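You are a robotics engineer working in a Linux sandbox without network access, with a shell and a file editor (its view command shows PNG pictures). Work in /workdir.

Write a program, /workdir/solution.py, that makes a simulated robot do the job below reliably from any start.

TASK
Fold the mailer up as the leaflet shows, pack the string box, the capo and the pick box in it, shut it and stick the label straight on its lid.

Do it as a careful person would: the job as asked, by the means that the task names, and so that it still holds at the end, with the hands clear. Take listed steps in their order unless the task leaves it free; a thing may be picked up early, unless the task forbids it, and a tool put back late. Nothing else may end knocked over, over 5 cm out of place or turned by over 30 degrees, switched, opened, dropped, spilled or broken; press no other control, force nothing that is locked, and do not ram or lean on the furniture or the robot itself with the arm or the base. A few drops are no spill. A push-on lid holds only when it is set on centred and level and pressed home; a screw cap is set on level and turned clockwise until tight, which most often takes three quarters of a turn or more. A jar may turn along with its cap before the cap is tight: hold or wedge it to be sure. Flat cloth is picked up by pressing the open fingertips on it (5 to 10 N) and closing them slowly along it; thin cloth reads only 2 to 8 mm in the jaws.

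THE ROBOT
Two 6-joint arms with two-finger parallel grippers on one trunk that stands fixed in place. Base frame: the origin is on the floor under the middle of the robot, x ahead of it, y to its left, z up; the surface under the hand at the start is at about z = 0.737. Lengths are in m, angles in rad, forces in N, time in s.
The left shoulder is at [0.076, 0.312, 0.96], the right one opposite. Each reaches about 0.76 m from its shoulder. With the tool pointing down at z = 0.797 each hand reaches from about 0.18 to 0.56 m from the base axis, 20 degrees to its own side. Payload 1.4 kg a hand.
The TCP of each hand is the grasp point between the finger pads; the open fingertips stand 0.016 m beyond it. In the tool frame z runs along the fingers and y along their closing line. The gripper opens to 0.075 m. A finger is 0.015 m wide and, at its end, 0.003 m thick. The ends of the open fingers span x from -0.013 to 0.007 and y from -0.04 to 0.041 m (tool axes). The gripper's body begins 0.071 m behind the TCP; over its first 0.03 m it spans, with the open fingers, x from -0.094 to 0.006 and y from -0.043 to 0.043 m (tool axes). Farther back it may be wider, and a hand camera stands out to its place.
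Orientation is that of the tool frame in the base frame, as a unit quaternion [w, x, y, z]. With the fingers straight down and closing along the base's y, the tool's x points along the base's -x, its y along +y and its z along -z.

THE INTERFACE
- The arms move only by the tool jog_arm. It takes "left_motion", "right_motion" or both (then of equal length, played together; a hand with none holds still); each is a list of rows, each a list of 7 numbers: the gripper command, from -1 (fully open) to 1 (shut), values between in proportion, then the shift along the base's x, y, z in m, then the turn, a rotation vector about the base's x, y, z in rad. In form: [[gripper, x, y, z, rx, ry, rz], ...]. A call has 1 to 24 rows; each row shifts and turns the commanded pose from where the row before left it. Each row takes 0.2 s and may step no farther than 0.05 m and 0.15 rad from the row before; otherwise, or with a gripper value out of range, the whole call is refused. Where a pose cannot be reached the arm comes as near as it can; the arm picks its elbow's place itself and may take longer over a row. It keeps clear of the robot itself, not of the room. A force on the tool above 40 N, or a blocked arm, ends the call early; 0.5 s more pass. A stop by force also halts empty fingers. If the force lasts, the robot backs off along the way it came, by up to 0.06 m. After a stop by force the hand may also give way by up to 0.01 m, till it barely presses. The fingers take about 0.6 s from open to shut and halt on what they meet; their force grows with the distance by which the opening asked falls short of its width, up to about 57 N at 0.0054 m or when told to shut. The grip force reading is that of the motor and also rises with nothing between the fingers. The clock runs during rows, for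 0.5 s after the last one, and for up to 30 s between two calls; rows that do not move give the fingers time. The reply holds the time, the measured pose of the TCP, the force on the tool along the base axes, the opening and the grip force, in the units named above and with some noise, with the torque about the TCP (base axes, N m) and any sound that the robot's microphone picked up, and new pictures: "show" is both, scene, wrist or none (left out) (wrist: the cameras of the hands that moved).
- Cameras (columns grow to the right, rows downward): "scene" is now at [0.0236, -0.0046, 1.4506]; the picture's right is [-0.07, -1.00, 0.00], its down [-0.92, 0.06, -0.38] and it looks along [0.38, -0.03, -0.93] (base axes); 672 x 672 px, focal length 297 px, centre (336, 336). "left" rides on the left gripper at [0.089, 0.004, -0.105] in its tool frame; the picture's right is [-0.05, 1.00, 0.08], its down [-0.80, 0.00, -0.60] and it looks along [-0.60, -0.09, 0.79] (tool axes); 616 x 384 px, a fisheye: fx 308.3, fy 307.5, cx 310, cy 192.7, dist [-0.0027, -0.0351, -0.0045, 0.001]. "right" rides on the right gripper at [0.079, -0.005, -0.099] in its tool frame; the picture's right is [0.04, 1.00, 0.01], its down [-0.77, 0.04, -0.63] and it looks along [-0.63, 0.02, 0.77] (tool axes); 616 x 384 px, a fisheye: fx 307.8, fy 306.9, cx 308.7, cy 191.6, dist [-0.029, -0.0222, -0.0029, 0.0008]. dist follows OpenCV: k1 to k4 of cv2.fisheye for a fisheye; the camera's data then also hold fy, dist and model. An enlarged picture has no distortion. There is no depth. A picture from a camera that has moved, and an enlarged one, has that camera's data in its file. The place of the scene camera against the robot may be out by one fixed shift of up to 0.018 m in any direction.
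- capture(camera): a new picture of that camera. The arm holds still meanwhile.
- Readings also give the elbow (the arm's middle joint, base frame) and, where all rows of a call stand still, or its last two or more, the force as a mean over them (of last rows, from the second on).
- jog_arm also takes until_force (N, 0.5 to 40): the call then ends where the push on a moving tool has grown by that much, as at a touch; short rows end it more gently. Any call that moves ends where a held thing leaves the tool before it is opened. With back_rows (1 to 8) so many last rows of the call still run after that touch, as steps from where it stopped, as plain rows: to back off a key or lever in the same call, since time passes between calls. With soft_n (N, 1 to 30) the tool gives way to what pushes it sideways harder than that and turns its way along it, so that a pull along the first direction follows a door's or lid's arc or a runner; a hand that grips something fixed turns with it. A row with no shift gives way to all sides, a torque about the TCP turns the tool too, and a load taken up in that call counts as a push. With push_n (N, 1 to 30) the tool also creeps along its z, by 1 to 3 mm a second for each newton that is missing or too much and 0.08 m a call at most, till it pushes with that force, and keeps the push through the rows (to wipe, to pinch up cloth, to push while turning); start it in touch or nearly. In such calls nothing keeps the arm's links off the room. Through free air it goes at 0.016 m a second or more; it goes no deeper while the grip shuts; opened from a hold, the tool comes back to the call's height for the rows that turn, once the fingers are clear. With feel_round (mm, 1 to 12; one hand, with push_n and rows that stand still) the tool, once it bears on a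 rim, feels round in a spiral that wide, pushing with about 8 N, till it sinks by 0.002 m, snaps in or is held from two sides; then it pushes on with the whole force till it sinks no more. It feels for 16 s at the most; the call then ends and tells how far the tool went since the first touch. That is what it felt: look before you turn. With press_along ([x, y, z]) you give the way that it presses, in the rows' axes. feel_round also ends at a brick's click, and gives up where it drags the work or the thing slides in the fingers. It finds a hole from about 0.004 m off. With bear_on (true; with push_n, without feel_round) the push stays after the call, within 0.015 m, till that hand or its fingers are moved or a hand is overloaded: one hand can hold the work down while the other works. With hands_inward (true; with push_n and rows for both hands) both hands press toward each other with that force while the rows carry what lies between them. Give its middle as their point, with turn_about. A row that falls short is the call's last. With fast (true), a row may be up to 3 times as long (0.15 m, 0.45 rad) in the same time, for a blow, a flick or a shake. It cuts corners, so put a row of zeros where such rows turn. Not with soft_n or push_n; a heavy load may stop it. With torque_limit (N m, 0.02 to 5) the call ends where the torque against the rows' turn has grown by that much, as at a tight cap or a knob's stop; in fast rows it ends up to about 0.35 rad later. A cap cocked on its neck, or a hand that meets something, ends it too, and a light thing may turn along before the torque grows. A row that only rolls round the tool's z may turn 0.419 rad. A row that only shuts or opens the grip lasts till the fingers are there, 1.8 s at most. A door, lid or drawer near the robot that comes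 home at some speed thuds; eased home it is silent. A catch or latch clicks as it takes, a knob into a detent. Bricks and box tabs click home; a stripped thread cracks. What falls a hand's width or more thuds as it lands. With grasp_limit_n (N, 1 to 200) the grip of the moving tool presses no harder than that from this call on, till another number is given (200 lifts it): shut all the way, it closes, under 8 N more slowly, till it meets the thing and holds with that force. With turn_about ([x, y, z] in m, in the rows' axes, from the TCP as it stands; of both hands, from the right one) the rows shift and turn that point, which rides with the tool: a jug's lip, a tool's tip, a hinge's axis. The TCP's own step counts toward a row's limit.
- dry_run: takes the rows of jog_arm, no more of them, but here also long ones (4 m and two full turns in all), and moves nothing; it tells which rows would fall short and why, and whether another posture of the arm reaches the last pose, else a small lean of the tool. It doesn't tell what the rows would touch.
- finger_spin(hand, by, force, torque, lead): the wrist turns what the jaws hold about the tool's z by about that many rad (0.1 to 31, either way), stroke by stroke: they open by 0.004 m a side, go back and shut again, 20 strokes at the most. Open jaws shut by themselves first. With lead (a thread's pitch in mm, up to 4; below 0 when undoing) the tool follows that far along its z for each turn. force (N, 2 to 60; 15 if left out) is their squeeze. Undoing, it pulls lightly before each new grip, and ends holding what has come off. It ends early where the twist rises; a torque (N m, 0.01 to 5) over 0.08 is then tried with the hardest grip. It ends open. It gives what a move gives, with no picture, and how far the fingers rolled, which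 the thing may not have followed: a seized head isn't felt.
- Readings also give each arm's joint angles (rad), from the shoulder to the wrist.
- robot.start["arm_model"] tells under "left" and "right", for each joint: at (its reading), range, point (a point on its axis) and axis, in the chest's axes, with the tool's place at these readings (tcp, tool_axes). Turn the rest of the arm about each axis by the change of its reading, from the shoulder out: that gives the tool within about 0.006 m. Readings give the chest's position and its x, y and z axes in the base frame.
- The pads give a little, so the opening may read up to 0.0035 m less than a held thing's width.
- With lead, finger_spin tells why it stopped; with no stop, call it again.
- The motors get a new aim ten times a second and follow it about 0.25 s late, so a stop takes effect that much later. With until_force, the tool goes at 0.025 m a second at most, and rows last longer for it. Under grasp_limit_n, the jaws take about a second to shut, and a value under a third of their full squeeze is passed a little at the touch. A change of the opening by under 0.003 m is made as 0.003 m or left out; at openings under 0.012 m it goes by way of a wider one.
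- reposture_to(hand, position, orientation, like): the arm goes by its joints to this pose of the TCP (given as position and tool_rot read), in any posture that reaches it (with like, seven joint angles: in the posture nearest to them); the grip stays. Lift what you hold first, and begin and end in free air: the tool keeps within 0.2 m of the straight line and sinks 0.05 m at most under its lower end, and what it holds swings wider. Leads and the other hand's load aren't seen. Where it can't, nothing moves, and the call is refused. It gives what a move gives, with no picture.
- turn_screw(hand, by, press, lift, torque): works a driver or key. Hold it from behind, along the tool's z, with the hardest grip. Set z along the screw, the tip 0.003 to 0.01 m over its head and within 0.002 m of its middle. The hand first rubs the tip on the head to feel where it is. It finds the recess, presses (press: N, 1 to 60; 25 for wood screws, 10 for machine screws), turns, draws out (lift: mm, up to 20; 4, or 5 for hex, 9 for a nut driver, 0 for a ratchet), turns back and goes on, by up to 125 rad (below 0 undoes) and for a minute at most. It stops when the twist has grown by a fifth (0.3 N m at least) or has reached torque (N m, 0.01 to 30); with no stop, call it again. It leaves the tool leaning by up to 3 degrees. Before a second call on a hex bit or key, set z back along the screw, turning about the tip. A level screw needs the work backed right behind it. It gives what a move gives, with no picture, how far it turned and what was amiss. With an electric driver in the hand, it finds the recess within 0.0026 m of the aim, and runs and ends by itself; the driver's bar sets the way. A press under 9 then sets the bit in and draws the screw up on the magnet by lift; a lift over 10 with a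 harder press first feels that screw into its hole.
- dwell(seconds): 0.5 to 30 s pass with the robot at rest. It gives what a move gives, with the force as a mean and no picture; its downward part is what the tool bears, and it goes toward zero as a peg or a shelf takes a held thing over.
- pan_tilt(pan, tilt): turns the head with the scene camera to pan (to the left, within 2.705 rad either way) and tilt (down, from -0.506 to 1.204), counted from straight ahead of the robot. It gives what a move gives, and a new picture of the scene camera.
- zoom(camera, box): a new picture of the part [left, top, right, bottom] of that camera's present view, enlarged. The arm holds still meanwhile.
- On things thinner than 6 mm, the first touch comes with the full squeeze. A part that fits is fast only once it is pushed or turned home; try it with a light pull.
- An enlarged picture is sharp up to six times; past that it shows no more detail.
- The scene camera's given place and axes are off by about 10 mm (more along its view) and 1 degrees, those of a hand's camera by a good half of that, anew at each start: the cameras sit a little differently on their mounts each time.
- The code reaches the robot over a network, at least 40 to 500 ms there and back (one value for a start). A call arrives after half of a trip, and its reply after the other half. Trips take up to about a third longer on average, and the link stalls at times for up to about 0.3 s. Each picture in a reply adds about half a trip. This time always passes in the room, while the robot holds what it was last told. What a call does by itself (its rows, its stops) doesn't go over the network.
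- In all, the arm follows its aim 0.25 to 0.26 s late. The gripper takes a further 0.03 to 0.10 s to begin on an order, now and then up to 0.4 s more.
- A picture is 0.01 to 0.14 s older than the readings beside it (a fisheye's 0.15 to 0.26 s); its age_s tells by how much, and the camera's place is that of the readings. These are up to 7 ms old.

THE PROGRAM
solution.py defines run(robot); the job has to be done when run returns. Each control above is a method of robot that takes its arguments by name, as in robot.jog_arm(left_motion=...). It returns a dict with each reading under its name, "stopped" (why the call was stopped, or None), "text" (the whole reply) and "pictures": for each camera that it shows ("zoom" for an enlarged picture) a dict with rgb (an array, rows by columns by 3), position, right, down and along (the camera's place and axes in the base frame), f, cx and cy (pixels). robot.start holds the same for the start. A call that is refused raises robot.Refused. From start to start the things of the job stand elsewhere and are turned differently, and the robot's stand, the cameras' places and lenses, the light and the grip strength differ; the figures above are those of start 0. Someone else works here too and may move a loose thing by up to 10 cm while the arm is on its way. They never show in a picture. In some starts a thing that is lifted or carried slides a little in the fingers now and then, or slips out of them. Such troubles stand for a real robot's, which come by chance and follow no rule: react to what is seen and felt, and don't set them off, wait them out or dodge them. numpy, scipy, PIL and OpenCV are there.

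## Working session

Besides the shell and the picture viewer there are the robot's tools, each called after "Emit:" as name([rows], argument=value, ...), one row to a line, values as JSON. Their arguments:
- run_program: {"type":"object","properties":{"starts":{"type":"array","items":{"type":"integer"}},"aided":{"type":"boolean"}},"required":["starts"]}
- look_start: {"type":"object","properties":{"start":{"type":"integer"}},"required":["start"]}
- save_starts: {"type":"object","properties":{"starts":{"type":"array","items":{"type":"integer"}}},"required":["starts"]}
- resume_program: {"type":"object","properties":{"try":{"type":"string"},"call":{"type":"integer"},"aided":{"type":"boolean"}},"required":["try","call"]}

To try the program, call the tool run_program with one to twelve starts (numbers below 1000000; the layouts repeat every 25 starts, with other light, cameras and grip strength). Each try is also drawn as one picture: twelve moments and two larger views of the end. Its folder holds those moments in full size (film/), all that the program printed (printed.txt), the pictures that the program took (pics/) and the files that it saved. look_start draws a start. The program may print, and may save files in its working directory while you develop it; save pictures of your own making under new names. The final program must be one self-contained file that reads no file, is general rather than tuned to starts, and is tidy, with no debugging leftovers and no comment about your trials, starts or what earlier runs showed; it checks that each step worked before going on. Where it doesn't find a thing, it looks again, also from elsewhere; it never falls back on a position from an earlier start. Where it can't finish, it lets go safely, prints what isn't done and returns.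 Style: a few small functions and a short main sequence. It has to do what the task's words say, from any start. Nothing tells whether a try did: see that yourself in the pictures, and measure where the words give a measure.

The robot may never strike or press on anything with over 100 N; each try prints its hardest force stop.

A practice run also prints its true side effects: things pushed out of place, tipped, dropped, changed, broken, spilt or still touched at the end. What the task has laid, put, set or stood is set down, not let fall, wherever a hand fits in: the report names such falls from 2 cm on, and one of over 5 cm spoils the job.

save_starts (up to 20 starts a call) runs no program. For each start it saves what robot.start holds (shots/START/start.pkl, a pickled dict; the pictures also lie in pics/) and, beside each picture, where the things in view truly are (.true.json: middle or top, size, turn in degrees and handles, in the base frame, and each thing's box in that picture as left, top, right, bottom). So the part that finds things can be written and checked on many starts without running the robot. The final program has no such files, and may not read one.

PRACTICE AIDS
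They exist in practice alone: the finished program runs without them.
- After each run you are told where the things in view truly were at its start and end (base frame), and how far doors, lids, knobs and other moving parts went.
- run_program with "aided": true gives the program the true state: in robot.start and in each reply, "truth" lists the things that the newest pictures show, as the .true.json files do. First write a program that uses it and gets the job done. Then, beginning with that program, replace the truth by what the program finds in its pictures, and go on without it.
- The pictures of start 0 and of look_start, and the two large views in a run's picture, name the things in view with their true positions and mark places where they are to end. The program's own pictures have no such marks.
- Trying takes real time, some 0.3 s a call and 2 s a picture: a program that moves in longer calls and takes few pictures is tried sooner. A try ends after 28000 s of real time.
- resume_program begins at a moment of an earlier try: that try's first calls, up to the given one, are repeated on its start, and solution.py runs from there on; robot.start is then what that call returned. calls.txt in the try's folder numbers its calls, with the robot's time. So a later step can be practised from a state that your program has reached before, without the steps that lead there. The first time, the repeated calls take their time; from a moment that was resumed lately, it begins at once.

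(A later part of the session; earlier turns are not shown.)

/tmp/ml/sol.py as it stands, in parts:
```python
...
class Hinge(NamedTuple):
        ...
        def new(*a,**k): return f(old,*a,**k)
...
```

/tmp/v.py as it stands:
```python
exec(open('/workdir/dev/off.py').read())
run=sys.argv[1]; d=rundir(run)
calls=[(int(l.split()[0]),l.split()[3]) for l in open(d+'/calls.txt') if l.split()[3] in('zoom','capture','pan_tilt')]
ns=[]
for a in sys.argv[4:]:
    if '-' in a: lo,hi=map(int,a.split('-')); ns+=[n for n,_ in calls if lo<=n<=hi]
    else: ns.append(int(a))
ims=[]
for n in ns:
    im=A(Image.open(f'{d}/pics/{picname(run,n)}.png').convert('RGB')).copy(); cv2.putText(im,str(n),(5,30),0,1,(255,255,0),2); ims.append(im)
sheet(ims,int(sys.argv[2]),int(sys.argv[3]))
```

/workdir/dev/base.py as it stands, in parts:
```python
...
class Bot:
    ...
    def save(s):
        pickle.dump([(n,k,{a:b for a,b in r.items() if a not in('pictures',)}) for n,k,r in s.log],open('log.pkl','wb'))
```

Emit:
run_program(starts=[1,2,5,7,9,12,13,16], aided=true)

```text
start 1: the program ran to its end; ended at 1088 s after 557 calls; force stops 1, the hardest at 40 N; side effects: none; picture: runs/109_start1/film.png
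truly, at the start (base frame, m): mailer middle [0.498, 0.035, 0.74], turned 36.0 degrees; string box middle [0.445, 0.419, 0.753], turned -82.0 degrees; mailer inside top [0.496, 0.038, 0.741], turned 36.0 degrees; capo middle [0.532, 0.436, 0.754], turned -79.0 degrees; pick box middle [0.627, 0.438, 0.753], turned -5.0 degrees; label middle [0.649, -0.198, 0.813], turned -86.0 degrees; mailer left inner wall middle [0.346, -0.075, 0.74], turned to -0.0 degrees (shut 90.0, open 0.0); mailer left wall top middle [0.371, -0.057, 0.74], turned to 0.0 degrees (shut 90.0, open 0.0); mailer left back ear middle [0.348, 0.034, 0.74], turned to 0.0 degrees (shut 90.0, open 0.0); mailer left outer wall middle [0.396, -0.039, 0.74], turned to -0.0 degrees (shut 90.0, open 0.0); mailer left lid wing middle [0.307, 0.116, 0.74], turned to 0.0 degrees (shut 90.0, open 0.0); mailer tuck flap middle [0.346, 0.246, 0.74], turned to 0.0 degrees (shut 90.0, open 0.0); mailer left front ear middle [0.45, -0.108, 0.74], turned to -0.0 degrees (shut 90.0, open 0.0); mailer lid middle [0.395, 0.178, 0.74], turned to -0.0 degrees (shut 90.0, open 0.0); mailer back wall middle [0.446, 0.107, 0.74], turned to -0.0 degrees (shut 90.0, open 0.0); mailer right lid wing middle [0.481, 0.242, 0.74], turned to 0.0 degrees (shut 90.0, open 0.0)
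truly, at the end (base frame, m): mailer middle [0.445, -0.008, 0.74], turned -105.0 degrees; string box middle [0.445, 0.419, 0.753], turned -82.0 degrees; mailer inside top [0.449, -0.009, 0.742], turned -105.0 degrees; capo middle [0.532, 0.436, 0.754], turned -79.0 degrees; pick box middle [0.627, 0.438, 0.753], turned -5.0 degrees; label middle [0.649, -0.198, 0.813], turned -86.0 degrees; empty can middle [0.35, -0.655, 0.956], turned -169.0 degrees; empty can middle [0.266, -0.671, 0.956], turned -169.0 degrees; mailer right inner wall middle [0.396, -0.188, 0.74], turned to 0.2 degrees (shut 90.0, open 0.0); mailer right lid wing middle [0.473, -0.127, 0.856], turned to 0.1 degrees (shut 90.0, open 0.0); mailer right wall top middle [0.404, -0.159, 0.74], turned to 0.3 degrees (shut 90.0, open 0.0); mailer right outer wall middle [0.412, -0.129, 0.74], turned to -0.0 degrees (shut 90.0, open 0.0); mailer right front ear middle [0.386, -0.09, 0.767], turned to 91.3 degrees (shut 90.0, open 0.0); mailer right back ear middle [0.455, -0.107, 0.767], turned to 93.3 degrees (shut 90.0, open 0.0); mailer tuck flap middle [0.495, -0.021, 0.938], turned to 0.1 degrees (shut 90.0, open 0.0); mailer lid middle [0.502, -0.023, 0.855], turned to 7.1 degrees (shut 90.0, open 0.0)
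truly, parts that move: mailer left inner wall turns from 90 (shut) to 0 (open) degrees: -0 at the start, -5.5 to 117.7 on the way, 97.2 at the end; mailer left wall top turns from 90 (shut) to 0 (open) degrees: 0 at the start, 0 to 157.5 on the way, 82 at the end; mailer left back ear turns from 90 (shut) to 0 (open) degrees: 0 at the start, -3.3 to 171.3 on the way, 89.5 at the end; mailer left outer wall turns from 90 (shut) to 0 (open) degrees: -0 at the start, -2.1 to 91.4 on the way, 89.5 at the end; mailer left lid wing turns from 90 (shut) to 0 (open) degrees: 0 at the start, -0.9 to 4.5 on the way, -0.9 at the end; mailer tuck flap turns from 90 (shut) to 0 (open) degrees: 0 at the start, 0 to 0.2 on the way, 0.1 at the end; mailer left front ear turns from 90 (shut) to 0 (open) degrees: -0 at the start, -21.5 to 168.6 on the way, 89.5 at the end; mailer lid turns from 90 (shut) to 0 (open) degrees: -0 at the start, -0.4 to 20.4 on the way, 7.1 at the end

start 2: the program ran to its end; ended at 624 s after 318 calls; force stops 0; side effects: none; picture: runs/109_start2/film.png
truly, at the start (base frame, m): mailer middle [0.359, 0.099, 0.748], turned -66.0 degrees; string box middle [0.312, 0.398, 0.762], turned -82.0 degrees; mailer inside top [0.363, 0.101, 0.749], turned -66.0 degrees; capo middle [0.39, 0.413, 0.762], turned -79.0 degrees; pick box middle [0.471, 0.404, 0.762], turned 101.0 degrees; label middle [0.503, -0.22, 0.821], turned -81.0 degrees; spares tray middle [0.39, 0.413, 0.752], turned -79.0 degrees; mailer left inner wall middle [0.282, 0.27, 0.748], turned to 0.0 degrees (shut 90.0, open 0.0); mailer left wall top middle [0.294, 0.242, 0.748], turned to 0.0 degrees (shut 90.0, open 0.0); mailer left back ear middle [0.389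, 0.247, 0.748], turned to 0.0 degrees (shut 90.0, open 0.0); mailer left outer wall middle [0.307, 0.214, 0.748], turned to 0.0 degrees (shut 90.0, open 0.0); mailer left lid wing middle [0.477, 0.27, 0.748], turned to 0.0 degrees (shut 90.0, open 0.0); label feeder middle [0.541, -0.214, 0.784], turned -81.0 degrees; mailer left front ear middle [0.229, 0.174, 0.748], turned to -0.0 degrees (shut 90.0, open 0.0); mailer back wall middle [0.44, 0.136, 0.748], turned to -0.0 degrees (shut 90.0, open 0.0); mailer right front ear middle [0.329, -0.048, 0.748], turned to -0.0 degrees (shut 90.0, open 0.0)
truly, at the end (base frame, m): mailer middle [0.432, 0.079, 0.748], turned -76.0 degrees; string box middle [0.339, 0.387, 0.762], turned -98.0 degrees; mailer inside top [0.436, 0.079, 0.75], turned -76.0 degrees; capo middle [0.418, 0.381, 0.762], turned -94.0 degrees; pick box middle [0.494, 0.352, 0.762], turned 85.0 degrees; label middle [0.503, -0.22, 0.821], turned -81.0 degrees; empty can middle [0.21, -0.656, 0.96], turned -169.0 degrees; spares tray middle [0.418, 0.381, 0.752], turned -94.0 degrees; empty can middle [0.127, -0.672, 0.96], turned -169.0 degrees; black player clock key middle [-0.009, 0.747, 0.794], slid to -0.0 (shut 0.0, open 0.003); label feeder middle [0.541, -0.214, 0.784], turned -81.0 degrees; mailer left inner wall middle [0.387, 0.26, 0.749], turned to -0.0 degrees (shut 90.0, open 0.0); mailer right front ear middle [0.394, -0.056, 0.774], turned to -13.1 degrees (shut 90.0, open 0.0); chess clock middle [-0.065, 0.744, 0.76], turned -177.0 degrees; mailer left front ear middle [0.34, 0.182, 0.774], turned to -3.6 degrees (shut 90.0, open 0.0); mailer right inner wall middle [0.477, -0.103, 0.748], turned to -0.0 degrees (shut 90.0,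 open 0.0)
truly, parts that move: mailer left inner wall turns from 90 (shut) to 0 (open) degrees: 0 at the start, 0 to 0 on the way, -0 at the end; mailer left wall top turns from 90 (shut) to 0 (open) degrees: 0 at the start, 0 to 2.2 on the way, 0.9 at the end; mailer left back ear turns from 90 (shut) to 0 (open) degrees: 0 at the start, -1.5 to 54.9 on the way, 8.9 at the end; mailer left outer wall turns from 90 (shut) to 0 (open) degrees: 0 at the start, -2.8 to 0 on the way, 0 at the end; mailer left lid wing turns from 90 (shut) to 0 (open) degrees: 0 at the start, 0 to 0.1 on the way, 0.1 at the end; mailer left front ear turns from 90 (shut) to 0 (open) degrees: -0 at the start, -29 to 56.5 on the way, -3.6 at the end; mailer back wall turns from 90 (shut) to 0 (open) degrees: -0 at the start, -0 to 53.4 on the way, 19.9 at the end; mailer right front ear turns from 90 (shut) to 0 (open) degrees: -0 at the start, -28 to -0 on the way, -13.1 at the end

start 5: the program ran to its end; ended at 1215 s after 666 calls; force stops 2, the hardest at 40 N; side effects: none; picture: runs/109_start5/film.png
truly, at the start (base frame, m): mailer middle [0.456, 0.017, 0.733], turned 159.0 degrees; string box middle [0.433, 0.306, 0.747], turned -88.0 degrees; mailer inside top [0.455, 0.013, 0.734], turned 159.0 degrees; capo middle [0.512, 0.313, 0.748], turned -85.0 degrees; pick box middle [0.586, 0.32, 0.747], turned -82.0 degrees; label middle [0.576, -0.315, 0.806], turned -87.0 degrees; black player clock key middle [0.184, 0.649, 0.776], slid to -0.0 (shut 0.0, open 0.003); clock reset key middle [0.131, 0.642, 0.773], slid to -0.0 (shut 0.0, open 0.003); mailer right lid wing middle [0.293, -0.112, 0.733], turned to 0.0 degrees (shut 90.0, open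 0.0); mailer right back ear middle [0.311, -0.022, 0.733], turned to 0.0 degrees (shut 90.0, open 0.0); chess clock middle [0.131, 0.642, 0.743], turned -172.0 degrees; mailer lid middle [0.394, -0.148, 0.733], turned to -0.0 degrees (shut 90.0, open 0.0); mailer back wall middle [0.425, -0.067, 0.733], turned to -0.0 degrees (shut 90.0, open 0.0); white player clock key middle [0.078, 0.634, 0.776], slid to -0.0 (shut 0.0, open 0.003); mailer tuck flap middle [0.364, -0.226, 0.733], turned to -0.0 degrees (shut 90.0, open 0.0); mailer right outer wall middle [0.339, 0.062, 0.733], turned to -0.0 degrees (shut 90.0, open 0.0)
truly, at the end (base frame, m): mailer middle [0.583, -0.062, 0.733], turned -89.0 degrees; string box middle [0.433, 0.306, 0.747], turned -88.0 degrees; mailer inside top [0.587, -0.062, 0.734], turned -89.0 degrees; capo middle [0.512, 0.313, 0.748], turned -85.0 degrees; pick box middle [0.586, 0.32, 0.747], turned -82.0 degrees; label middle [0.576, -0.315, 0.806], turned -87.0 degrees; black player clock key middle [0.184, 0.649, 0.776], slid to -0.0 (shut 0.0, open 0.003); chess clock middle [0.131, 0.642, 0.743], turned -172.0 degrees; empty can middle [0.233, -0.731, 0.948], turned -175.0 degrees; empty can middle [0.148, -0.738, 0.948], turned -175.0 degrees; label feeder middle [0.614, -0.313, 0.769], turned -87.0 degrees
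truly, parts that move: black player clock key slides from 0 (shut) to 3 (open) mm: -0 at the start, -0 to -0 on the way, -0 at the end; clock reset key slides from 0 (shut) to 3 (open) mm: -0 at the start, -0 to -0 on the way, -0 at the end; mailer right lid wing turns from 90 (shut) to 0 (open) degrees: 0 at the start, -0.5 to 0.5 on the way, -0.5 at the end; mailer right back ear turns from 90 (shut) to 0 (open) degrees: 0 at the start, -1.2 to 165.9 on the way, 92.1 at the end; mailer lid turns from 90 (shut) to 0 (open) degrees: -0 at the start, -0.7 to 24.1 on the way, 8.7 at the end; mailer back wall turns from 90 (shut) to 0 (open) degrees: -0 at the start, -0 to 140.9 on the way, 88.5 at the end; white player clock key slides from 0 (shut) to 3 (open) mm: -0 at the start, -0 to -0 on the way, -0 at the end; mailer tuck flap turns from 90 (shut) to 0 (open) degrees: -0 at the start, -0 to 0.2 on the way, 0.2 at the end

start 7: the program ran to its end; ended at 592 s after 437 calls; force stops 0; side effects: none; picture: runs/109_start7/film.png
truly, at the start (base frame, m): mailer middle [0.344, 0.01, 0.736], turned -88.0 degrees; string box middle [0.407, 0.363, 0.751], turned -87.0 degrees; mailer inside top [0.348, 0.011, 0.738], turned -88.0 degrees; capo middle [0.49, 0.372, 0.751], turned -84.0 degrees; pick box middle [0.57, 0.35, 0.749], turned -112.0 degrees; label middle [0.482, -0.247, 0.81], turned -91.0 degrees; mailer front wall middle [0.255, 0.008, 0.736], turned to 0.0 degrees (shut 90.0, open 0.0); mailer right front ear middle [0.26, -0.114, 0.736], turned to -0.0 degrees (shut 90.0, open 0.0); mailer right outer wall middle [0.348, -0.115, 0.736], turned to 0.0 degrees (shut 90.0, open 0.0); mailer right wall top middle [0.349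, -0.146, 0.736], turned to 0.0 degrees (shut 90.0, open 0.0); mailer left front ear middle [0.253, 0.13, 0.736], turned to -0.0 degrees (shut 90.0, open 0.0); mailer back wall middle [0.433, 0.013, 0.736], turned to -0.0 degrees (shut 90.0, open 0.0); mailer right inner wall middle [0.35, -0.177, 0.736], turned to 0.0 degrees (shut 90.0, open 0.0); mailer left outer wall middle [0.34, 0.136, 0.736], turned to 0.0 degrees (shut 90.0, open 0.0); mailer right back ear middle [0.436, -0.109, 0.736], turned to 0.0 degrees (shut 90.0, open 0.0); black player clock key middle [0.213, 0.826, 0.782], slid to -0.0 (shut 0.0, open 0.003)
truly, at the end (base frame, m): mailer middle [0.459, 0.07, 0.736], turned -83.0 degrees; string box middle [0.407, 0.363, 0.751], turned -87.0 degrees; mailer inside top [0.463, 0.071, 0.738], turned -83.0 degrees; capo middle [0.49, 0.372, 0.751], turned -84.0 degrees; pick box middle [0.57, 0.35, 0.749], turned -112.0 degrees; label middle [0.482, -0.247, 0.81], turned -91.0 degrees; empty can middle [0.114, -0.614, 0.955], turned -179.0 degrees; label feeder middle [0.52, -0.248, 0.772], turned -91.0 degrees; spares tray middle [0.49, 0.372, 0.741], turned -84.0 degrees; mailer left inner wall middle [0.436, 0.256, 0.736], turned to -0.0 degrees (shut 90.0, open 0.0); mailer left front ear middle [0.357, 0.181, 0.736], turned to 0.0 degrees (shut 90.0, open 0.0); mailer left wall top middle [0.439, 0.226, 0.736], turned to 0.1 degrees (shut 90.0, open 0.0); sandwich press switch middle [0.59, -0.65, 0.923], turned to -7.0 degrees (shut -7.0, open 7.0); mailer right inner wall middle [0.482, -0.116, 0.737], turned to -0.0 degrees (shut 90.0, open 0.0); mailer right front ear middle [0.387, -0.062, 0.736], turned to 0.0 degrees (shut 90.0, open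 0.0); mailer left outer wall middle [0.443, 0.195, 0.736], turned to 0.0 degrees (shut 90.0, open 0.0)
truly, parts that move: mailer front wall turns from 90 (shut) to 0 (open) degrees: 0 at the start, 0 to 0 on the way, 0 at the end; mailer right front ear turns from 90 (shut) to 0 (open) degrees: -0 at the start, -0 to -0 on the way, 0 at the end; mailer right outer wall turns from 90 (shut) to 0 (open) degrees: 0 at the start, 0 to 0 on the way, 0 at the end; mailer right wall top turns from 90 (shut) to 0 (open) degrees: 0 at the start, 0 to 0.2 on the way, 0.2 at the end; mailer left front ear turns from 90 (shut) to 0 (open) degrees: -0 at the start, -0 to 10.7 on the way, 0 at the end; mailer back wall turns from 90 (shut) to 0 (open) degrees: -0 at the start, -0 to -0 on the way, -0 at the end; mailer right inner wall turns from 90 (shut) to 0 (open) degrees: 0 at the start, 0 to 0 on the way, -0 at the end; mailer left outer wall turns from 90 (shut) to 0 (open) degrees: 0 at the start, 0 to 0 on the way, 0 at the end

start 9: the program ran to its end; ended at 973 s after 418 calls; force stops 1, the hardest at 40 N; side effects: none; picture: runs/109_start9/film.png
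truly, at the start (base frame, m): mailer middle [0.474, 0.046, 0.737], turned -94.0 degrees; string box middle [0.505, 0.445, 0.75], turned -99.0 degrees; mailer inside top [0.478, 0.046, 0.738], turned -94.0 degrees; capo middle [0.584, 0.437, 0.751], turned -96.0 degrees; pick box middle [0.653, 0.41, 0.75], turned 91.0 degrees; label middle [0.565, -0.272, 0.81], turned -91.0 degrees; empty can middle [0.176, -0.604, 0.957], turned 179.0 degrees; mailer right inner wall middle [0.461, -0.141, 0.737], turned to 0.0 degrees (shut 90.0, open 0.0); label feeder middle [0.603, -0.273, 0.773], turned -91.0 degrees; clock reset key middle [0.298, 0.823, 0.781], slid to -0.0 (shut 0.0, open 0.003); white player clock key middle [0.243, 0.839, 0.783], slid to -0.0 (shut 0.0, open 0.003); black player clock key middle [0.352, 0.806, 0.783], slid to -0.0 (shut 0.0, open 0.003); mailer right wall top middle [0.463, -0.11, 0.737], turned to 0.0 degrees (shut 90.0, open 0.0); mailer right front ear middle [0.378, -0.07, 0.737], turned to -0.0 degrees (shut 90.0, open 0.0); chess clock middle [0.298, 0.823, 0.749], turned 163.0 degrees; mailer right outer wall middle [0.465, -0.08, 0.737], turned to 0.0 degrees (shut 90.0, open 0.0)
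truly, at the end (base frame, m): mailer middle [0.46, 0.046, 0.737], turned -88.0 degrees; string box middle [0.505, 0.445, 0.75], turned -99.0 degrees; mailer inside top [0.464, 0.046, 0.738], turned -88.0 degrees; capo middle [0.584, 0.437, 0.751], turned -96.0 degrees; pick box middle [0.653, 0.41, 0.75], turned 91.0 degrees; label middle [0.565, -0.272, 0.81], turned -91.0 degrees; empty can middle [0.176, -0.604, 0.957], turned 179.0 degrees; empty can middle [0.091, -0.602, 0.957], turned 179.0 degrees; mailer right inner wall middle [0.468, -0.141, 0.737], turned to 0.1 degrees (shut 90.0, open 0.0); label feeder middle [0.603, -0.273, 0.773], turned -91.0 degrees; mailer right wall top middle [0.467, -0.111, 0.737], turned to 0.1 degrees (shut 90.0, open 0.0); chess clock middle [0.298, 0.823, 0.749], turned 163.0 degrees; mailer left inner wall middle [0.453, 0.233, 0.738], turned to 1.0 degrees (shut 90.0, open 0.0); mailer right front ear middle [0.423, -0.05, 0.768], turned to 90.9 degrees (shut 90.0, open 0.0); mailer right outer wall middle [0.465, -0.08, 0.737], turned to 0.0 degrees (shut 90.0, open 0.0); mailer left wall top middle [0.454, 0.202, 0.737], turned to 1.0 degrees (shut 90.0, open 0.0)
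truly, parts that move: mailer right inner wall turns from 90 (shut) to 0 (open) degrees: 0 at the start, 0 to 0.1 on the way, 0.1 at the end; clock reset key slides from 0 (shut) to 3 (open) mm: -0 at the start, -0 to -0 on the way, -0 at the end; white player clock key slides from 0 (shut) to 3 (open) mm: -0 at the start, -0 to -0 on the way, -0 at the end; black player clock key slides from 0 (shut) to 3 (open) mm: -0 at the start, -0 to -0 on the way, -0 at the end; mailer right wall top turns from 90 (shut) to 0 (open) degrees: 0 at the start, -0.1 to 0.2 on the way, 0.1 at the end; mailer right front ear turns from 90 (shut) to 0 (open) degrees: -0 at the start, -8.9 to 163.4 on the way, 90.9 at the end; mailer right outer wall turns from 90 (shut) to 0 (open) degrees: 0 at the start, 0 to 0.3 on the way, 0 at the end; mailer left front ear turns from 90 (shut) to 0 (open) degrees: -0 at the start, -10.8 to 165.3 on the way, 92.5 at the end

start 12: the program ran to its end; ended at 830 s after 419 calls; force stops 0; side effects: none; picture: runs/109_start12/film.png
truly, at the start (base frame, m): mailer middle [0.392, 0.035, 0.734], turned -69.0 degrees; string box middle [0.298, 0.412, 0.747], turned -89.0 degrees; mailer inside top [0.396, 0.037, 0.735], turned -69.0 degrees; capo middle [0.39, 0.419, 0.748], turned -86.0 degrees; pick box middle [0.475, 0.437, 0.747], turned 68.0 degrees; label middle [0.481, -0.266, 0.807], turned -85.0 degrees; mailer left inner wall middle [0.327, 0.21, 0.734], turned to 0.0 degrees (shut 90.0, open 0.0); spares tray middle [0.39, 0.419, 0.737], turned -86.0 degrees; label feeder middle [0.518, -0.262, 0.77], turned -85.0 degrees; mailer left wall top middle [0.337, 0.182, 0.734], turned to 0.0 degrees (shut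 90.0, open 0.0); mailer left outer wall middle [0.348, 0.153, 0.734], turned to 0.0 degrees (shut 90.0, open 0.0); mailer left front ear middle [0.267, 0.119, 0.734], turned to -0.0 degrees (shut 90.0, open 0.0); mailer left back ear middle [0.432, 0.18, 0.734], turned to 0.0 degrees (shut 90.0, open 0.0); sandwich press switch middle [0.621, -0.66, 0.92], turned to -7.0 degrees (shut -7.0, open 7.0); mailer left lid wing middle [0.521, 0.198, 0.734], turned to 0.0 degrees (shut 90.0, open 0.0); mailer right inner wall middle [0.458, -0.14, 0.734], turned to 0.0 degrees (shut 90.0, open 0.0)
truly, at the end (base frame, m): mailer middle [0.396, 0.076, 0.734], turned -91.0 degrees; string box middle [0.298, 0.412, 0.747], turned -89.0 degrees; mailer inside top [0.4, 0.076, 0.735], turned -91.0 degrees; capo middle [0.39, 0.419, 0.748], turned -86.0 degrees; pick box middle [0.475, 0.437, 0.747], turned 68.0 degrees; label middle [0.481, -0.266, 0.807], turned -85.0 degrees; empty can middle [0.144, -0.669, 0.949], turned -173.0 degrees; label feeder middle [0.518, -0.262, 0.77], turned -85.0 degrees; spares tray middle [0.39, 0.419, 0.737], turned -86.0 degrees; mailer right inner wall middle [0.394, -0.111, 0.735], turned to 0.2 degrees (shut 90.0, open 0.0); mailer right wall top middle [0.394, -0.08, 0.735], turned to 0.1 degrees (shut 90.0, open 0.0); mailer right front ear middle [0.35, -0.017, 0.768], turned to 91.6 degrees (shut 90.0, open 0.0); mailer right outer wall middle [0.394, -0.05, 0.734], turned to 0.9 degrees (shut 90.0, open 0.0); sandwich press switch middle [0.621, -0.66, 0.92], turned to -7.0 degrees (shut -7.0, open 7.0)
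truly, parts that move: mailer left inner wall turns from 90 (shut) to 0 (open) degrees: 0 at the start, -13.5 to 12.8 on the way, 4.8 at the end; mailer left wall top turns from 90 (shut) to 0 (open) degrees: 0 at the start, 0 to 161.7 on the way, 153.3 at the end; mailer left outer wall turns from 90 (shut) to 0 (open) degrees: 0 at the start, -2.3 to 104.2 on the way, 63.8 at the end; mailer left front ear turns from 90 (shut) to 0 (open) degrees: -0 at the start, -32.1 to 171.8 on the way, 157.2 at the end; mailer left back ear turns from 90 (shut) to 0 (open) degrees: 0 at the start, -2.5 to 170.3 on the way, 142.6 at the end; sandwich press switch turns from -7 (shut) to 7 (open) degrees: -7 at the start, -7 to -7 on the way, -7 at the end; mailer left lid wing turns from 90 (shut) to 0 (open) degrees: 0 at the start, 0 to 1.6 on the way, 0.1 at the end; mailer right inner wall turns from 90 (shut) to 0 (open) degrees: 0 at the start, 0 to 0.2 on the way, 0.2 at the end

start 13: the program ran to its end; ended at 332 s after 188 calls; force stops 0; side effects: none; picture: runs/109_start13/film.png
truly, at the start (base frame, m): mailer middle [0.399, 0.083, 0.751], turned -89.0 degrees; string box middle [0.335, 0.376, 0.764], turned -79.0 degrees; mailer inside top [0.403, 0.083, 0.753], turned -89.0 degrees; capo middle [0.419, 0.398, 0.765], turned -76.0 degrees; pick box middle [0.491, 0.401, 0.765], turned -145.0 degrees; label middle [0.572, -0.274, 0.825], turned -74.0 degrees; mailer right front ear middle [0.313, -0.04, 0.751], turned to -0.0 degrees (shut 90.0, open 0.0); mailer left inner wall middle [0.397, 0.27, 0.751], turned to 0.0 degrees (shut 90.0, open 0.0); mailer left wall top middle [0.398, 0.24, 0.751], turned to 0.0 degrees (shut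 90.0, open 0.0); mailer front wall middle [0.31, 0.082, 0.751], turned to 0.0 degrees (shut 90.0, open 0.0); mailer left front ear middle [0.31, 0.204, 0.751], turned to -0.0 degrees (shut 90.0, open 0.0); mailer left outer wall middle [0.398, 0.209, 0.751], turned to 0.0 degrees (shut 90.0, open 0.0); spares tray middle [0.419, 0.398, 0.755], turned -76.0 degrees; mailer right outer wall middle [0.4, -0.043, 0.751], turned to 0.0 degrees (shut 90.0, open 0.0); mailer right wall top middle [0.401, -0.074, 0.751], turned to 0.0 degrees (shut 90.0, open 0.0); mailer right inner wall middle [0.401, -0.104, 0.751], turned to 0.0 degrees (shut 90.0, open 0.0)
truly, at the end (base frame, m): mailer middle [0.453, 0.022, 0.771], turned -82.0 degrees; string box middle [0.335, 0.376, 0.764], turned -79.0 degrees; mailer inside top [0.457, 0.022, 0.771], turned -82.0 degrees; capo middle [0.419, 0.398, 0.765], turned -76.0 degrees; pick box middle [0.491, 0.401, 0.765], turned -145.0 degrees; label middle [0.572, -0.274, 0.825], turned -74.0 degrees; empty can middle [0.205, -0.701, 0.967], turned -166.0 degrees; empty can middle [0.287, -0.679, 0.967], turned -166.0 degrees; white player clock key middle [-0.005, 0.674, 0.799], slid to -0.0 (shut 0.0, open 0.003); clock reset key middle [0.029, 0.721, 0.797], slid to -0.0 (shut 0.0, open 0.003); chess clock middle [0.029, 0.721, 0.764], turned -126.0 degrees; spares tray middle [0.419, 0.398, 0.755], turned -76.0 degrees
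truly, parts that move: mailer right front ear turns from 90 (shut) to 0 (open) degrees: -0 at the start, -27.9 to -0 on the way, -13.2 at the end; mailer left inner wall turns from 90 (shut) to 0 (open) degrees: 0 at the start, 0 to 0 on the way, -0 at the end; mailer left wall top turns from 90 (shut) to 0 (open) degrees: 0 at the start, 0 to 1.2 on the way, 1.2 at the end; mailer front wall turns from 90 (shut) to 0 (open) degrees: 0 at the start, 0 to 146.7 on the way, 87.5 at the end; mailer left front ear turns from 90 (shut) to 0 (open) degrees: -0 at the start, -28.6 to 56.1 on the way, -3.2 at the end; mailer left outer wall turns from 90 (shut) to 0 (open) degrees: 0 at the start, -0.8 to 0 on the way, 0 at the end; mailer right outer wall turns from 90 (shut) to 0 (open) degrees: 0 at the start, 0 to 0.2 on the way, 0.2 at the end; mailer right wall top turns from 90 (shut) to 0 (open) degrees: 0 at the start, 0 to 0.1 on the way, 0.1 at the end

start 16: the program ran to its end; ended at 950 s after 513 calls; force stops 1, the hardest at 40 N; side effects: none; picture: runs/109_start16/film.png
truly, at the start (base frame, m): mailer middle [0.458, -0.009, 0.751], turned -65.0 degrees; string box middle [0.412, 0.392, 0.766], turned -88.0 degrees; mailer inside top [0.461, -0.007, 0.753], turned -65.0 degrees; capo middle [0.495, 0.399, 0.766], turned -85.0 degrees; pick box middle [0.56, 0.431, 0.765], turned -104.0 degrees; label middle [0.554, -0.277, 0.825], turned -81.0 degrees; mailer left inner wall middle [0.38, 0.162, 0.751], turned to 0.0 degrees (shut 90.0, open 0.0); mailer left wall top middle [0.393, 0.134, 0.751], turned to 0.0 degrees (shut 90.0, open 0.0); mailer left outer wall middle [0.405, 0.106, 0.751], turned to 0.0 degrees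 (shut 90.0, open 0.0); empty can middle [0.221, -0.644, 0.967], turned -173.0 degrees; mailer left front ear middle [0.327, 0.066, 0.751], turned to -0.0 degrees (shut 90.0, open 0.0); mailer left back ear middle [0.487, 0.139, 0.751], turned to 0.0 degrees (shut 90.0, open 0.0); spares tray middle [0.495, 0.399, 0.755], turned -85.0 degrees; mailer left lid wing middle [0.575, 0.163, 0.751], turned to 0.0 degrees (shut 90.0, open 0.0); mailer front wall middle [0.377, -0.046, 0.751], turned to 0.0 degrees (shut 90.0, open 0.0); mailer right front ear middle [0.429, -0.156, 0.751], turned to -0.0 degrees (shut 90.0, open 0.0)
truly, at the end (base frame, m): mailer middle [0.457, 0.053, 0.751], turned -92.0 degrees; string box middle [0.449, -0.002, 0.764], turned 178.0 degrees; mailer inside top [0.461, 0.052, 0.753], turned -92.0 degrees; capo middle [0.495, 0.399, 0.766], turned -85.0 degrees; pick box middle [0.56, 0.431, 0.765], turned -104.0 degrees; label middle [0.554, -0.277, 0.825], turned -81.0 degrees; empty can middle [0.221, -0.644, 0.967], turned -173.0 degrees; spares tray middle [0.495, 0.399, 0.755], turned -85.0 degrees; empty can middle [0.136, -0.654, 0.967], turned -173.0 degrees; mailer left wall top middle [0.46, 0.148, 0.807], turned to 87.0 degrees (shut 90.0, open 0.0); mailer left lid wing middle [0.524, 0.157, 0.868], turned to 1.3 degrees (shut 90.0, open 0.0); mailer left outer wall middle [0.46, 0.151, 0.779], turned to 89.5 degrees (shut 90.0, open 0.0); mailer left inner wall middle [0.46, 0.144, 0.78], turned to 93.4 degrees (shut 90.0, open 0.0); mailer left back ear middle [0.495, 0.146, 0.778], turned to 89.5 degrees (shut 90.0, open 0.0); label feeder middle [0.591, -0.271, 0.787], turned -81.0 degrees; mailer front wall middle [0.395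, 0.055, 0.779], turned to 89.0 degrees (shut 90.0, open 0.0)
truly, parts that move: mailer left inner wall turns from 90 (shut) to 0 (open) degrees: 0 at the start, -5.2 to 119.3 on the way, 93.4 at the end; mailer left wall top turns from 90 (shut) to 0 (open) degrees: 0 at the start, 0 to 156.9 on the way, 87 at the end; mailer left outer wall turns from 90 (shut) to 0 (open) degrees: 0 at the start, -1.7 to 95.5 on the way, 89.5 at the end; mailer left front ear turns from 90 (shut) to 0 (open) degrees: -0 at the start, -25.4 to 160.2 on the way, 89.5 at the end; mailer left back ear turns from 90 (shut) to 0 (open) degrees: 0 at the start, -6.2 to 170.4 on the way, 89.5 at the end; mailer left lid wing turns from 90 (shut) to 0 (open) degrees: 0 at the start, -0.2 to 3.4 on the way, 1.3 at the end; mailer front wall turns from 90 (shut) to 0 (open) degrees: 0 at the start, 0 to 144.9 on the way, 89 at the end; mailer right front ear turns from 90 (shut) to 0 (open) degrees: -0 at the start, -24.4 to 164.5 on the way, 89.5 at the end
```

```bash
cd /workdir; ./tr 109_start7 0 200; echo; ./tr 109_start13 100; echo; ./tr 109_start2 | tail -50
```

```text
71 bearings (0.344 0.010 -88) 
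71 table [240. 0. 734.9] leaflet [745. 75. 734.9]
72 - front wall 0
72 here inf -> goal (0.45 0.06 -82) dislike 8
72 MOVE to (0.450 0.060 -82) 
83 done F13/14 err [-7 -7 1] 
85 no plan travel
87 no plan travel
89 no room
89 front wall: the arms do not get clear
91 done F2/13 err [ -9 -11 2] 
93 - front wall 1
137 front wall: a flap does not come up from the table
138 done F15/16 
142 - front wall 2
186 front wall: a flap does not come up from the table
187 done F15/16 
191 - front wall 3

100 prised fearL=44
103 peak fearL=56 front=43
107 done F5/16 fearL=9 front=16
111 - front wall 1
151 done F14/20 fearL=-3 fearR=-13 front=88
155 - back wall 0
168 prised bearL=52
172 peak back=52 bearL=55
176 done F5/15 back=18 bearL=9
188 look (0.451 0.022 -82) TILT 18 
188 ERROR FAILED back wall: Trouble('the mailer is not to be made out') [('raise_wall', 1589), ('persist', 1411), ('stands', 1587), ('look', 1140)]
188 END FAILED back wall: Trouble('the mailer is not to be made out') t=321 real 415 cpu 32

76 bearings (0.359 0.100 -66) 
76 table [205. 100. 745.9] leaflet [725. 145. 745.9]
77 - front wall 0
77 here inf -> goal (0.43 0.08 -90) dislike 9
77 MOVE to (0.430 0.080 -90) 
89 done F16/13 err [ 8 4 -2] 
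106 prised fearL=48
109 peak fearL=56 front=44
113 done F6/15 fearL=9 front=16
117 - front wall 1
159 done F15/21 err [-4 1 0] fearL=-4 fearR=-13 front=88
163 - back wall 0
180 prised bearL=44
184 peak back=53 bearL=55
188 done F6/17 back=20 bearL=9
192 - back wall 1
192 here inf -> goal (0.43 0.08 -74) dislike 0
192 MOVE to (0.430 0.080 -74) 
203 done F15/15 err [3 5 3] 
217 peak 
218 done F4/15 
222 - back wall 2
233 peak 
234 done F3/16 
238 - back wall 3
249 peak 
250 done F4/15 
254 - back wall 4
265 peak 
266 done F4/15 
270 - back wall 5
281 peak 
282 done F6/16 
286 - back wall 6
297 peak 
298 done F3/17 
302 - back wall 7
313 peak 
314 done F4/15 
318 ERROR FAILED back wall: Trouble('raising the back wall does not work') [('raise_wall', 1589), ('persist', 1414)]
318 END FAILED back wall: Trouble('raising the back wall does not work') t=623 real 795 cpu 46
```

```bash
cd /workdir && awk '$1>=72 && $1<=142' runs/109_start7/trace.txt | cut -c1-190; echo; awk '$1>=176' runs/109_start13/trace.txt | cut -c1-160; echo; awk '$1>=192 && $1<=234' runs/109_start2/trace.txt | cut -c1-190; cat dev/v.py | head -20; cat src/f_find.py | sed -n '104,190p'
```

```text
72   look (0.344 0.010 -88) err [0 0 0] 
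72 - raising the front wall 0 t=111
72   here inf -> goal (0.45 0.06 -82) dislike 8
72   MOVE to (0.450 0.060 -82) crowd [0.  0.  4.6 1.4 9.7]
72   best 4 l[-119  -10   21] t0@-180 c@-152 | r[131 -17  21] t0@-180 c@-92
83    done F13/14 (0.450 0.060 -82) err [-7 -7  1] 
85   no plan travel
85    why l 0 cost 0.0 d0.0 slack 275@26/3 table 83@0/2 card 81@0/2 | [-358  -41  163] t1@137 c@-99
85    why l 1 cost 0.0 d0.0 slack 275@26/3 table 83@0/2 card 81@0/2 | [-358  -41  163] t1@137 c@-99
85    why r 10 cost inf d0.6 slack -180@6/3 table 23@0/2 card 22@0/4 | [341 -37 203] t1@-94 c@-110
85    why r 13 cost inf d1.2 slack -180@6/3 table 23@0/2 room 5@22/22 feeder 11@5/1 card 22@0/2 | [400 -47 203] t1@-102 c@-119
87   no plan travel
87    why l 0 cost 0.0 d0.0 slack 275@26/3 table 131@0/2 card 130@0/2 | [-362  -42  184] t0@147 c@-99
87    why l 1 cost 0.0 d0.0 slack 275@26/3 table 131@0/2 card 130@0/2 | [-362  -42  184] t0@147 c@-99
87    why r 10 cost inf d0.6 slack -188@6/3 table 27@0/2 card 26@0/4 | [341 -38 204] t1@-95 c@-110
87    why r 13 cost inf d1.2 slack -188@6/3 table 27@0/2 room 5@22/22 feeder 10@5/1 card 26@0/2 | [400 -48 204] t1@-104 c@-119
89   no room
89    why l 26 cost 5.1 d2.6 slack 323@17/3 table 8@2/2 robot 11@11/26 card 11@2/4 | [-136  -87   50] t36@-159 c@-83
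89    why l 6 cost 7.6 d5.2 slack 323@17/3 table 8@2/2 robot 11@11/26 card 15@2/4 | [-136  -87   50] t36@-159 c@-83
89    why r 1326 cost 0.4 d0.4 slack 502@0/3 table 12@1/2 card 11@1/3 | [ 20 -48   0] t0@-180 c@-128
89    why r 1330 cost 0.4 d0.4 slack 408@0/3 table 12@1/3 card 10@1/2 | [ 20 -48   0] t0@-180 c@-8
89 raising the front wall: the arms do not get clear
91    done F2/13 (0.450 0.060 -82) err [ -9 -11   2] 
93   look (0.458 0.071 -83) err [-1  0  1] 
93 - raising the front wall 1 t=156
93   plan 0 1s l[-134  -82   25] t6@166 c@-90 | r[ 20 -48  21] t15@-37 c@-127
137 raising the front wall: a flap does not come up from the table
138    done F15/16 (0.459 0.070 -83) err [ 0 -1  0] 
142   look (0.458 0.070 -83) err [-1 -1  0] 
142 - raising the front wall 2 t=219
142   plan 0 1s l[-134  -82   25] t6@166 c@-90 | r[ 20 -48  21] t15@-7 c@-126

176    done F5/15 (0.449 0.021 -82) err [0 0 0] back=18 bearL=9
180    see scene 0.39 n 454 [0. 0. 0.] err [-2  0  0] TILT 18
183    see scene 0.36 n 453 [0. 0. 0.] err [-2  0  0] TILT 18
185    see scene 0.36 n 452 [0. 0. 0.] err [-2  0  0] TILT 18
187    see scene 0.36 n 452 [0. 0. 0.] err [-2  0  0] TILT 18
188   look (0.451 0.022 -82) err [-2  0  0] TILT 18 
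188 ERROR FAILED raising the back wall: Trouble('the mailer is not to be made out') [('raise_wall', 1589), ('persist', 1411), ('stands', 1587), ('look', 1140)]
188 END FAILED raising the back wall: Trouble('the mailer is not to be made out') t=321 real 415 cpu 32

192   look (0.423 0.077 -90) err [0 2 0] 
192 - raising the back wall 1 t=345
192   here inf -> goal (0.43 0.08 -74) dislike 0
192   MOVE to (0.430 0.080 -74) crowd [0.  0.  0.2 0.4 0.4]
192   best 4 l[-125    8   21] t0@-180 c@-90 | r[126 -10  21] t0@-180 c@-30
203    done F15/15 (0.430 0.080 -74) err [3 5 3] 
206   look (0.429 0.077 -77) err [0 2 0] 
206   plan 3 7s l[-160  192   56] t64@-174 c@-85 | r[130 -15  21] t30@-73 c@-137
214    see left 0.49 n 181 [0. 0. 0.] err [0 1 0]
217    peak (0.429 0.077 -77) err [0 1 0] 
218    done F4/15 (0.429 0.077 -77) err [0 1 0] 
222   look (0.429 0.078 -76) err [-1  2  1] 
222 - raising the back wall 2 t=411
222   plan 3 1s l[-160  192   55] t64@-174 c@-85 | r[130 -15  21] t30@-74 c@-137
230    see left 0.41 n 169 [0. 0. 0.] err [-1  1  0]
233    peak (0.429 0.078 -76) err [-1  1  0] 
234    done F3/16 (0.429 0.078 -76) err [-1  1  0] 
exec(open('/workdir/dev/off.py').read())
os.system('rm -f /tmp/a.png'); run=sys.argv[1]; d=rundir(run)
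calls=[(int(l.split()[0]),l.split()[3]) for l in open(d+'/calls.txt') if l.split()[3] in('zoom','capture','pan_tilt')]
ns=[]
for a in sys.argv[4:]:
    if '-' in a: lo,hi=map(int,a.split('-')); ns+=[n for n,_ in calls if lo<=n<=hi]
    else: ns.append(int(a))
ims=[]
for n in ns:
    im=A(Image.open(f'{d}/pics/{picname(run,n)}.png').convert('RGB')).copy(); cv2.putText(im,str(n),(5,30),0,1,(255,255,0),2); ims.append(im)
sheet(ims,int(sys.argv[2]),int(sys.argv[3]))
def survey(rig):
    """Find what stands on the table, and its front edge."""
    things, middle = rig.obstacles, rig.at(0, 0)
    note_label(rig, locate(rig, "label", middle + [0.09, -0.31, 0]))
    near = middle + [0.05, 0.33, 0]
    for name in ITEMS:
        things[name] = locate(rig, name, near)
        near = things[name].middle * LEVEL + middle * UP
    view, row = rig.close_view(near, 0.25), things["pick box"].middle - things["string box"].middle
    trays = [tray for tray in find_rectangles(view, brownness(view.rgb), (0.28, 0.17), near + UP * 0.005, 0.25) if tray.distance(near) < 0.02]
    tray = trays[0] if trays else Block(near, frame(UP, x=row), A([0.15, 0.095, 0]))
    things["tray"] = tray._replace(half=tray.half + UP * 0.005)
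    view, ahead = rig.close_view(middle + [0.1, 0, 0], 0.5), things["label"].axes[:, 0]
    yaws = np.arcsin(ahead[1]) + rad(np.arange(-6, 7, 1.5))
    rig.table = find_border(view, -brownness(view.rgb), 0.8, middle - [0.17, 0, 0], (0.11, 0.01), yaws)
    things["leaflet"] = find_border(view, whiteness(view.rgb), 0.36, rig.table.middle, (0.04, 0.08), yaws)


def find_blank(rig):
    """Lay the cut pattern on the blank in the head's pictures."""
    world, cut = rig.world, ~EDGE_CREASE & ~EDGE_SLIT & (EDGE_PANEL > 0)
    outline = EDGE_POINT[cut], np.cross(EDGE_WAY[cut], UP)
    rig.park(0.3)
    for swing in (0.9, 0.9, 0.3):
        view = rig.turn_head(0, 1.15)
        _, middle, yaw = search_outline(view, brownness(view.rgb), outline, A([0.47, 0, TABLE]), (0.28, 0.45), rad(np.arange(-270, 90, 3)))
        world.reset(world.BOX, [*middle, 0, 0, yaw], [0.03, 0.03, 0.012, 0, 0, 0.06])
        rig.obstacles.setdefault("room", Block(A([0, min(middle[1], 0) - 0.97, TABLE]), np.eye(3), A([1, 0.5, 0.3])))
        rig.park(swing)
        if world.see(rig.close_view(rig.at(0, 60), 0.29), WIDE):
            return
    raise Trouble("the flat mailer is not to be seen")


def calibrate(rig, hand):
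    """Show the blank to a hand's camera from many sides, to learn where that hand truly is."""
    world, arm, poses = rig.world, rig.arms[hand], []
    for (u, v), (tilt, R) in product(((-50, 0), (50, 0), (0, 60), (0, 130)), LEANS):
        sight = R @ [-0.089, 0, 0.121]
        if tilt < 50 and sight[2] < -0.09:
            poses.append(Pose(rig.at(u, v) + sight * 0.09 / sight[2], R, OPEN))
    cost, balls = rig.rate(hand, [(0, [pose]) for pose in poses], world.card())
    poses = [pose for pose, c, room in zip(poses, cost, rig.room(balls) - RADII) if c < 0.5 and room.min() > 0.05]
    joints = A([arm.inverse(pose.p, pose.R) for pose in poses]) * [1.5, 1, 1, 1, 1.5, 0.7]
    visited, views = [np.linalg.norm(joints - joints.mean(0), axis=1).argmin()], []
    while len(views) < 8 and len(visited) < 14:
        rig.travel({hand: poses[visited[-1]], OTHER[hand]: rig.parked(OTHER[hand])})
        view = rig.view(hand)
        if world.see(view, WIDE, world.search_turn(view)):
            views.append(view)
        apart = np.linalg.norm(joints[:, None] - joints[visited], axis=2)
        visited.append((apart.min(1) - 0.25 * apart[:, -1]).argmax())
    return len(views) > 5 and world.see_fingertips(views)


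def get_bearings(rig):
    """Find everything and learn the errors of the arms and cameras, over again if the blank does not stay where it was."""
    for _ in range(3):
        rig.world = World(rig.arms)
        find_blank(rig)
        survey(rig)
        if all(calibrate(rig, hand) for hand in HANDS):
            rig.park()
            if rig.world.see(rig.close_view(rig.at(0, 60), 0.29)):
                rig.world.reset(slice(None), rig.world.x, 0)
                return survey(rig)
    raise Trouble("the cameras do not agree on where the blank lies")


def look(rig, *searches):
    """Find the mailer again with the head's camera. Each search holds, for some creases, the angles to choose from."""
    world, folds = rig.world, rig.world.x[rig.world.FOLDS].copy()
    for far in (120, 280, 120, 0):
        if world.find(rig.close_view(rig.at(0, 50, 30), 0.275), *searches):
            return
        world.x[world.FOLDS] = folds
        rig.park(1.2)
        slides = product(*[range(-far, far + 1, 20)] * 2, range(-120, 121, 40))
        world.search(rig.close_view(rig.at(0, 50, 30), 0.25 + far / 1000), A(list(slides)) @ world.SLIDES)
    raise Trouble("the mailer is not to be made out")
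```

```bash
cd /workdir && python3 dev/v.py 109_start13 2 500 180 187 && cp /tmp/a.png /tmp/a1.png; python3 dev/v.py 109_start2 2 500 206 214 && cp /tmp/a.png /tmp/a2.png; python3 - <<'EOF'
from PIL import Image
a,b=Image.open('/tmp/a1.png'),Image.open('/tmp/a2.png'); M=Image.new('RGB',(1000,a.height+b.height)); M.paste(a,(0,0)); M.paste(b,(0,a.height)); M.save('/tmp/a.png')
EOF
sed -n '174,181p' runs/109_start13/calls.txt | cut -c1-200; ls runs/109_start13; cat runs/109_start13/printed.txt | head
```

```text
174 304.1 s jog_arm
175 307.5 s jog_arm
176 309.1 s jog_arm
177 310.3 s jog_arm
178 311.6 s jog_arm
179 317.0 s jog_arm
180 317.2 s zoom
181 320.7 s jog_arm
calls.txt
data.pkl
film
film.png
mark_0.pkl
mark_111.pkl
mark_155.pkl
mark_188.pkl
mark_71.pkl
mark_72.pkl
ov_004_s.jpg
ov_014_l.jpg
ov_017_l.jpg
ov_021_l.jpg
ov_024_l.jpg
ov_027_l.jpg
ov_031_l.jpg
ov_034_l.jpg
ov_037_l.jpg
ov_040_r.jpg
ov_043_r.jpg
ov_046_r.jpg
ov_049_r.jpg
ov_053_r.jpg
ov_056_r.jpg
ov_059_r.jpg
ov_062_r.jpg
ov_065_s.jpg
ov_072_s.jpg
ov_084_s.jpg
ov_093_l.jpg
ov_111_s.jpg
ov_122_l.jpg
ov_155_s.jpg
ov_162_l.jpg
ov_180_s.jpg
ov_183_s.jpg
ov_185_s.jpg
ov_187_s.jpg
pics
printed.txt
solution.py
trace.txt
```

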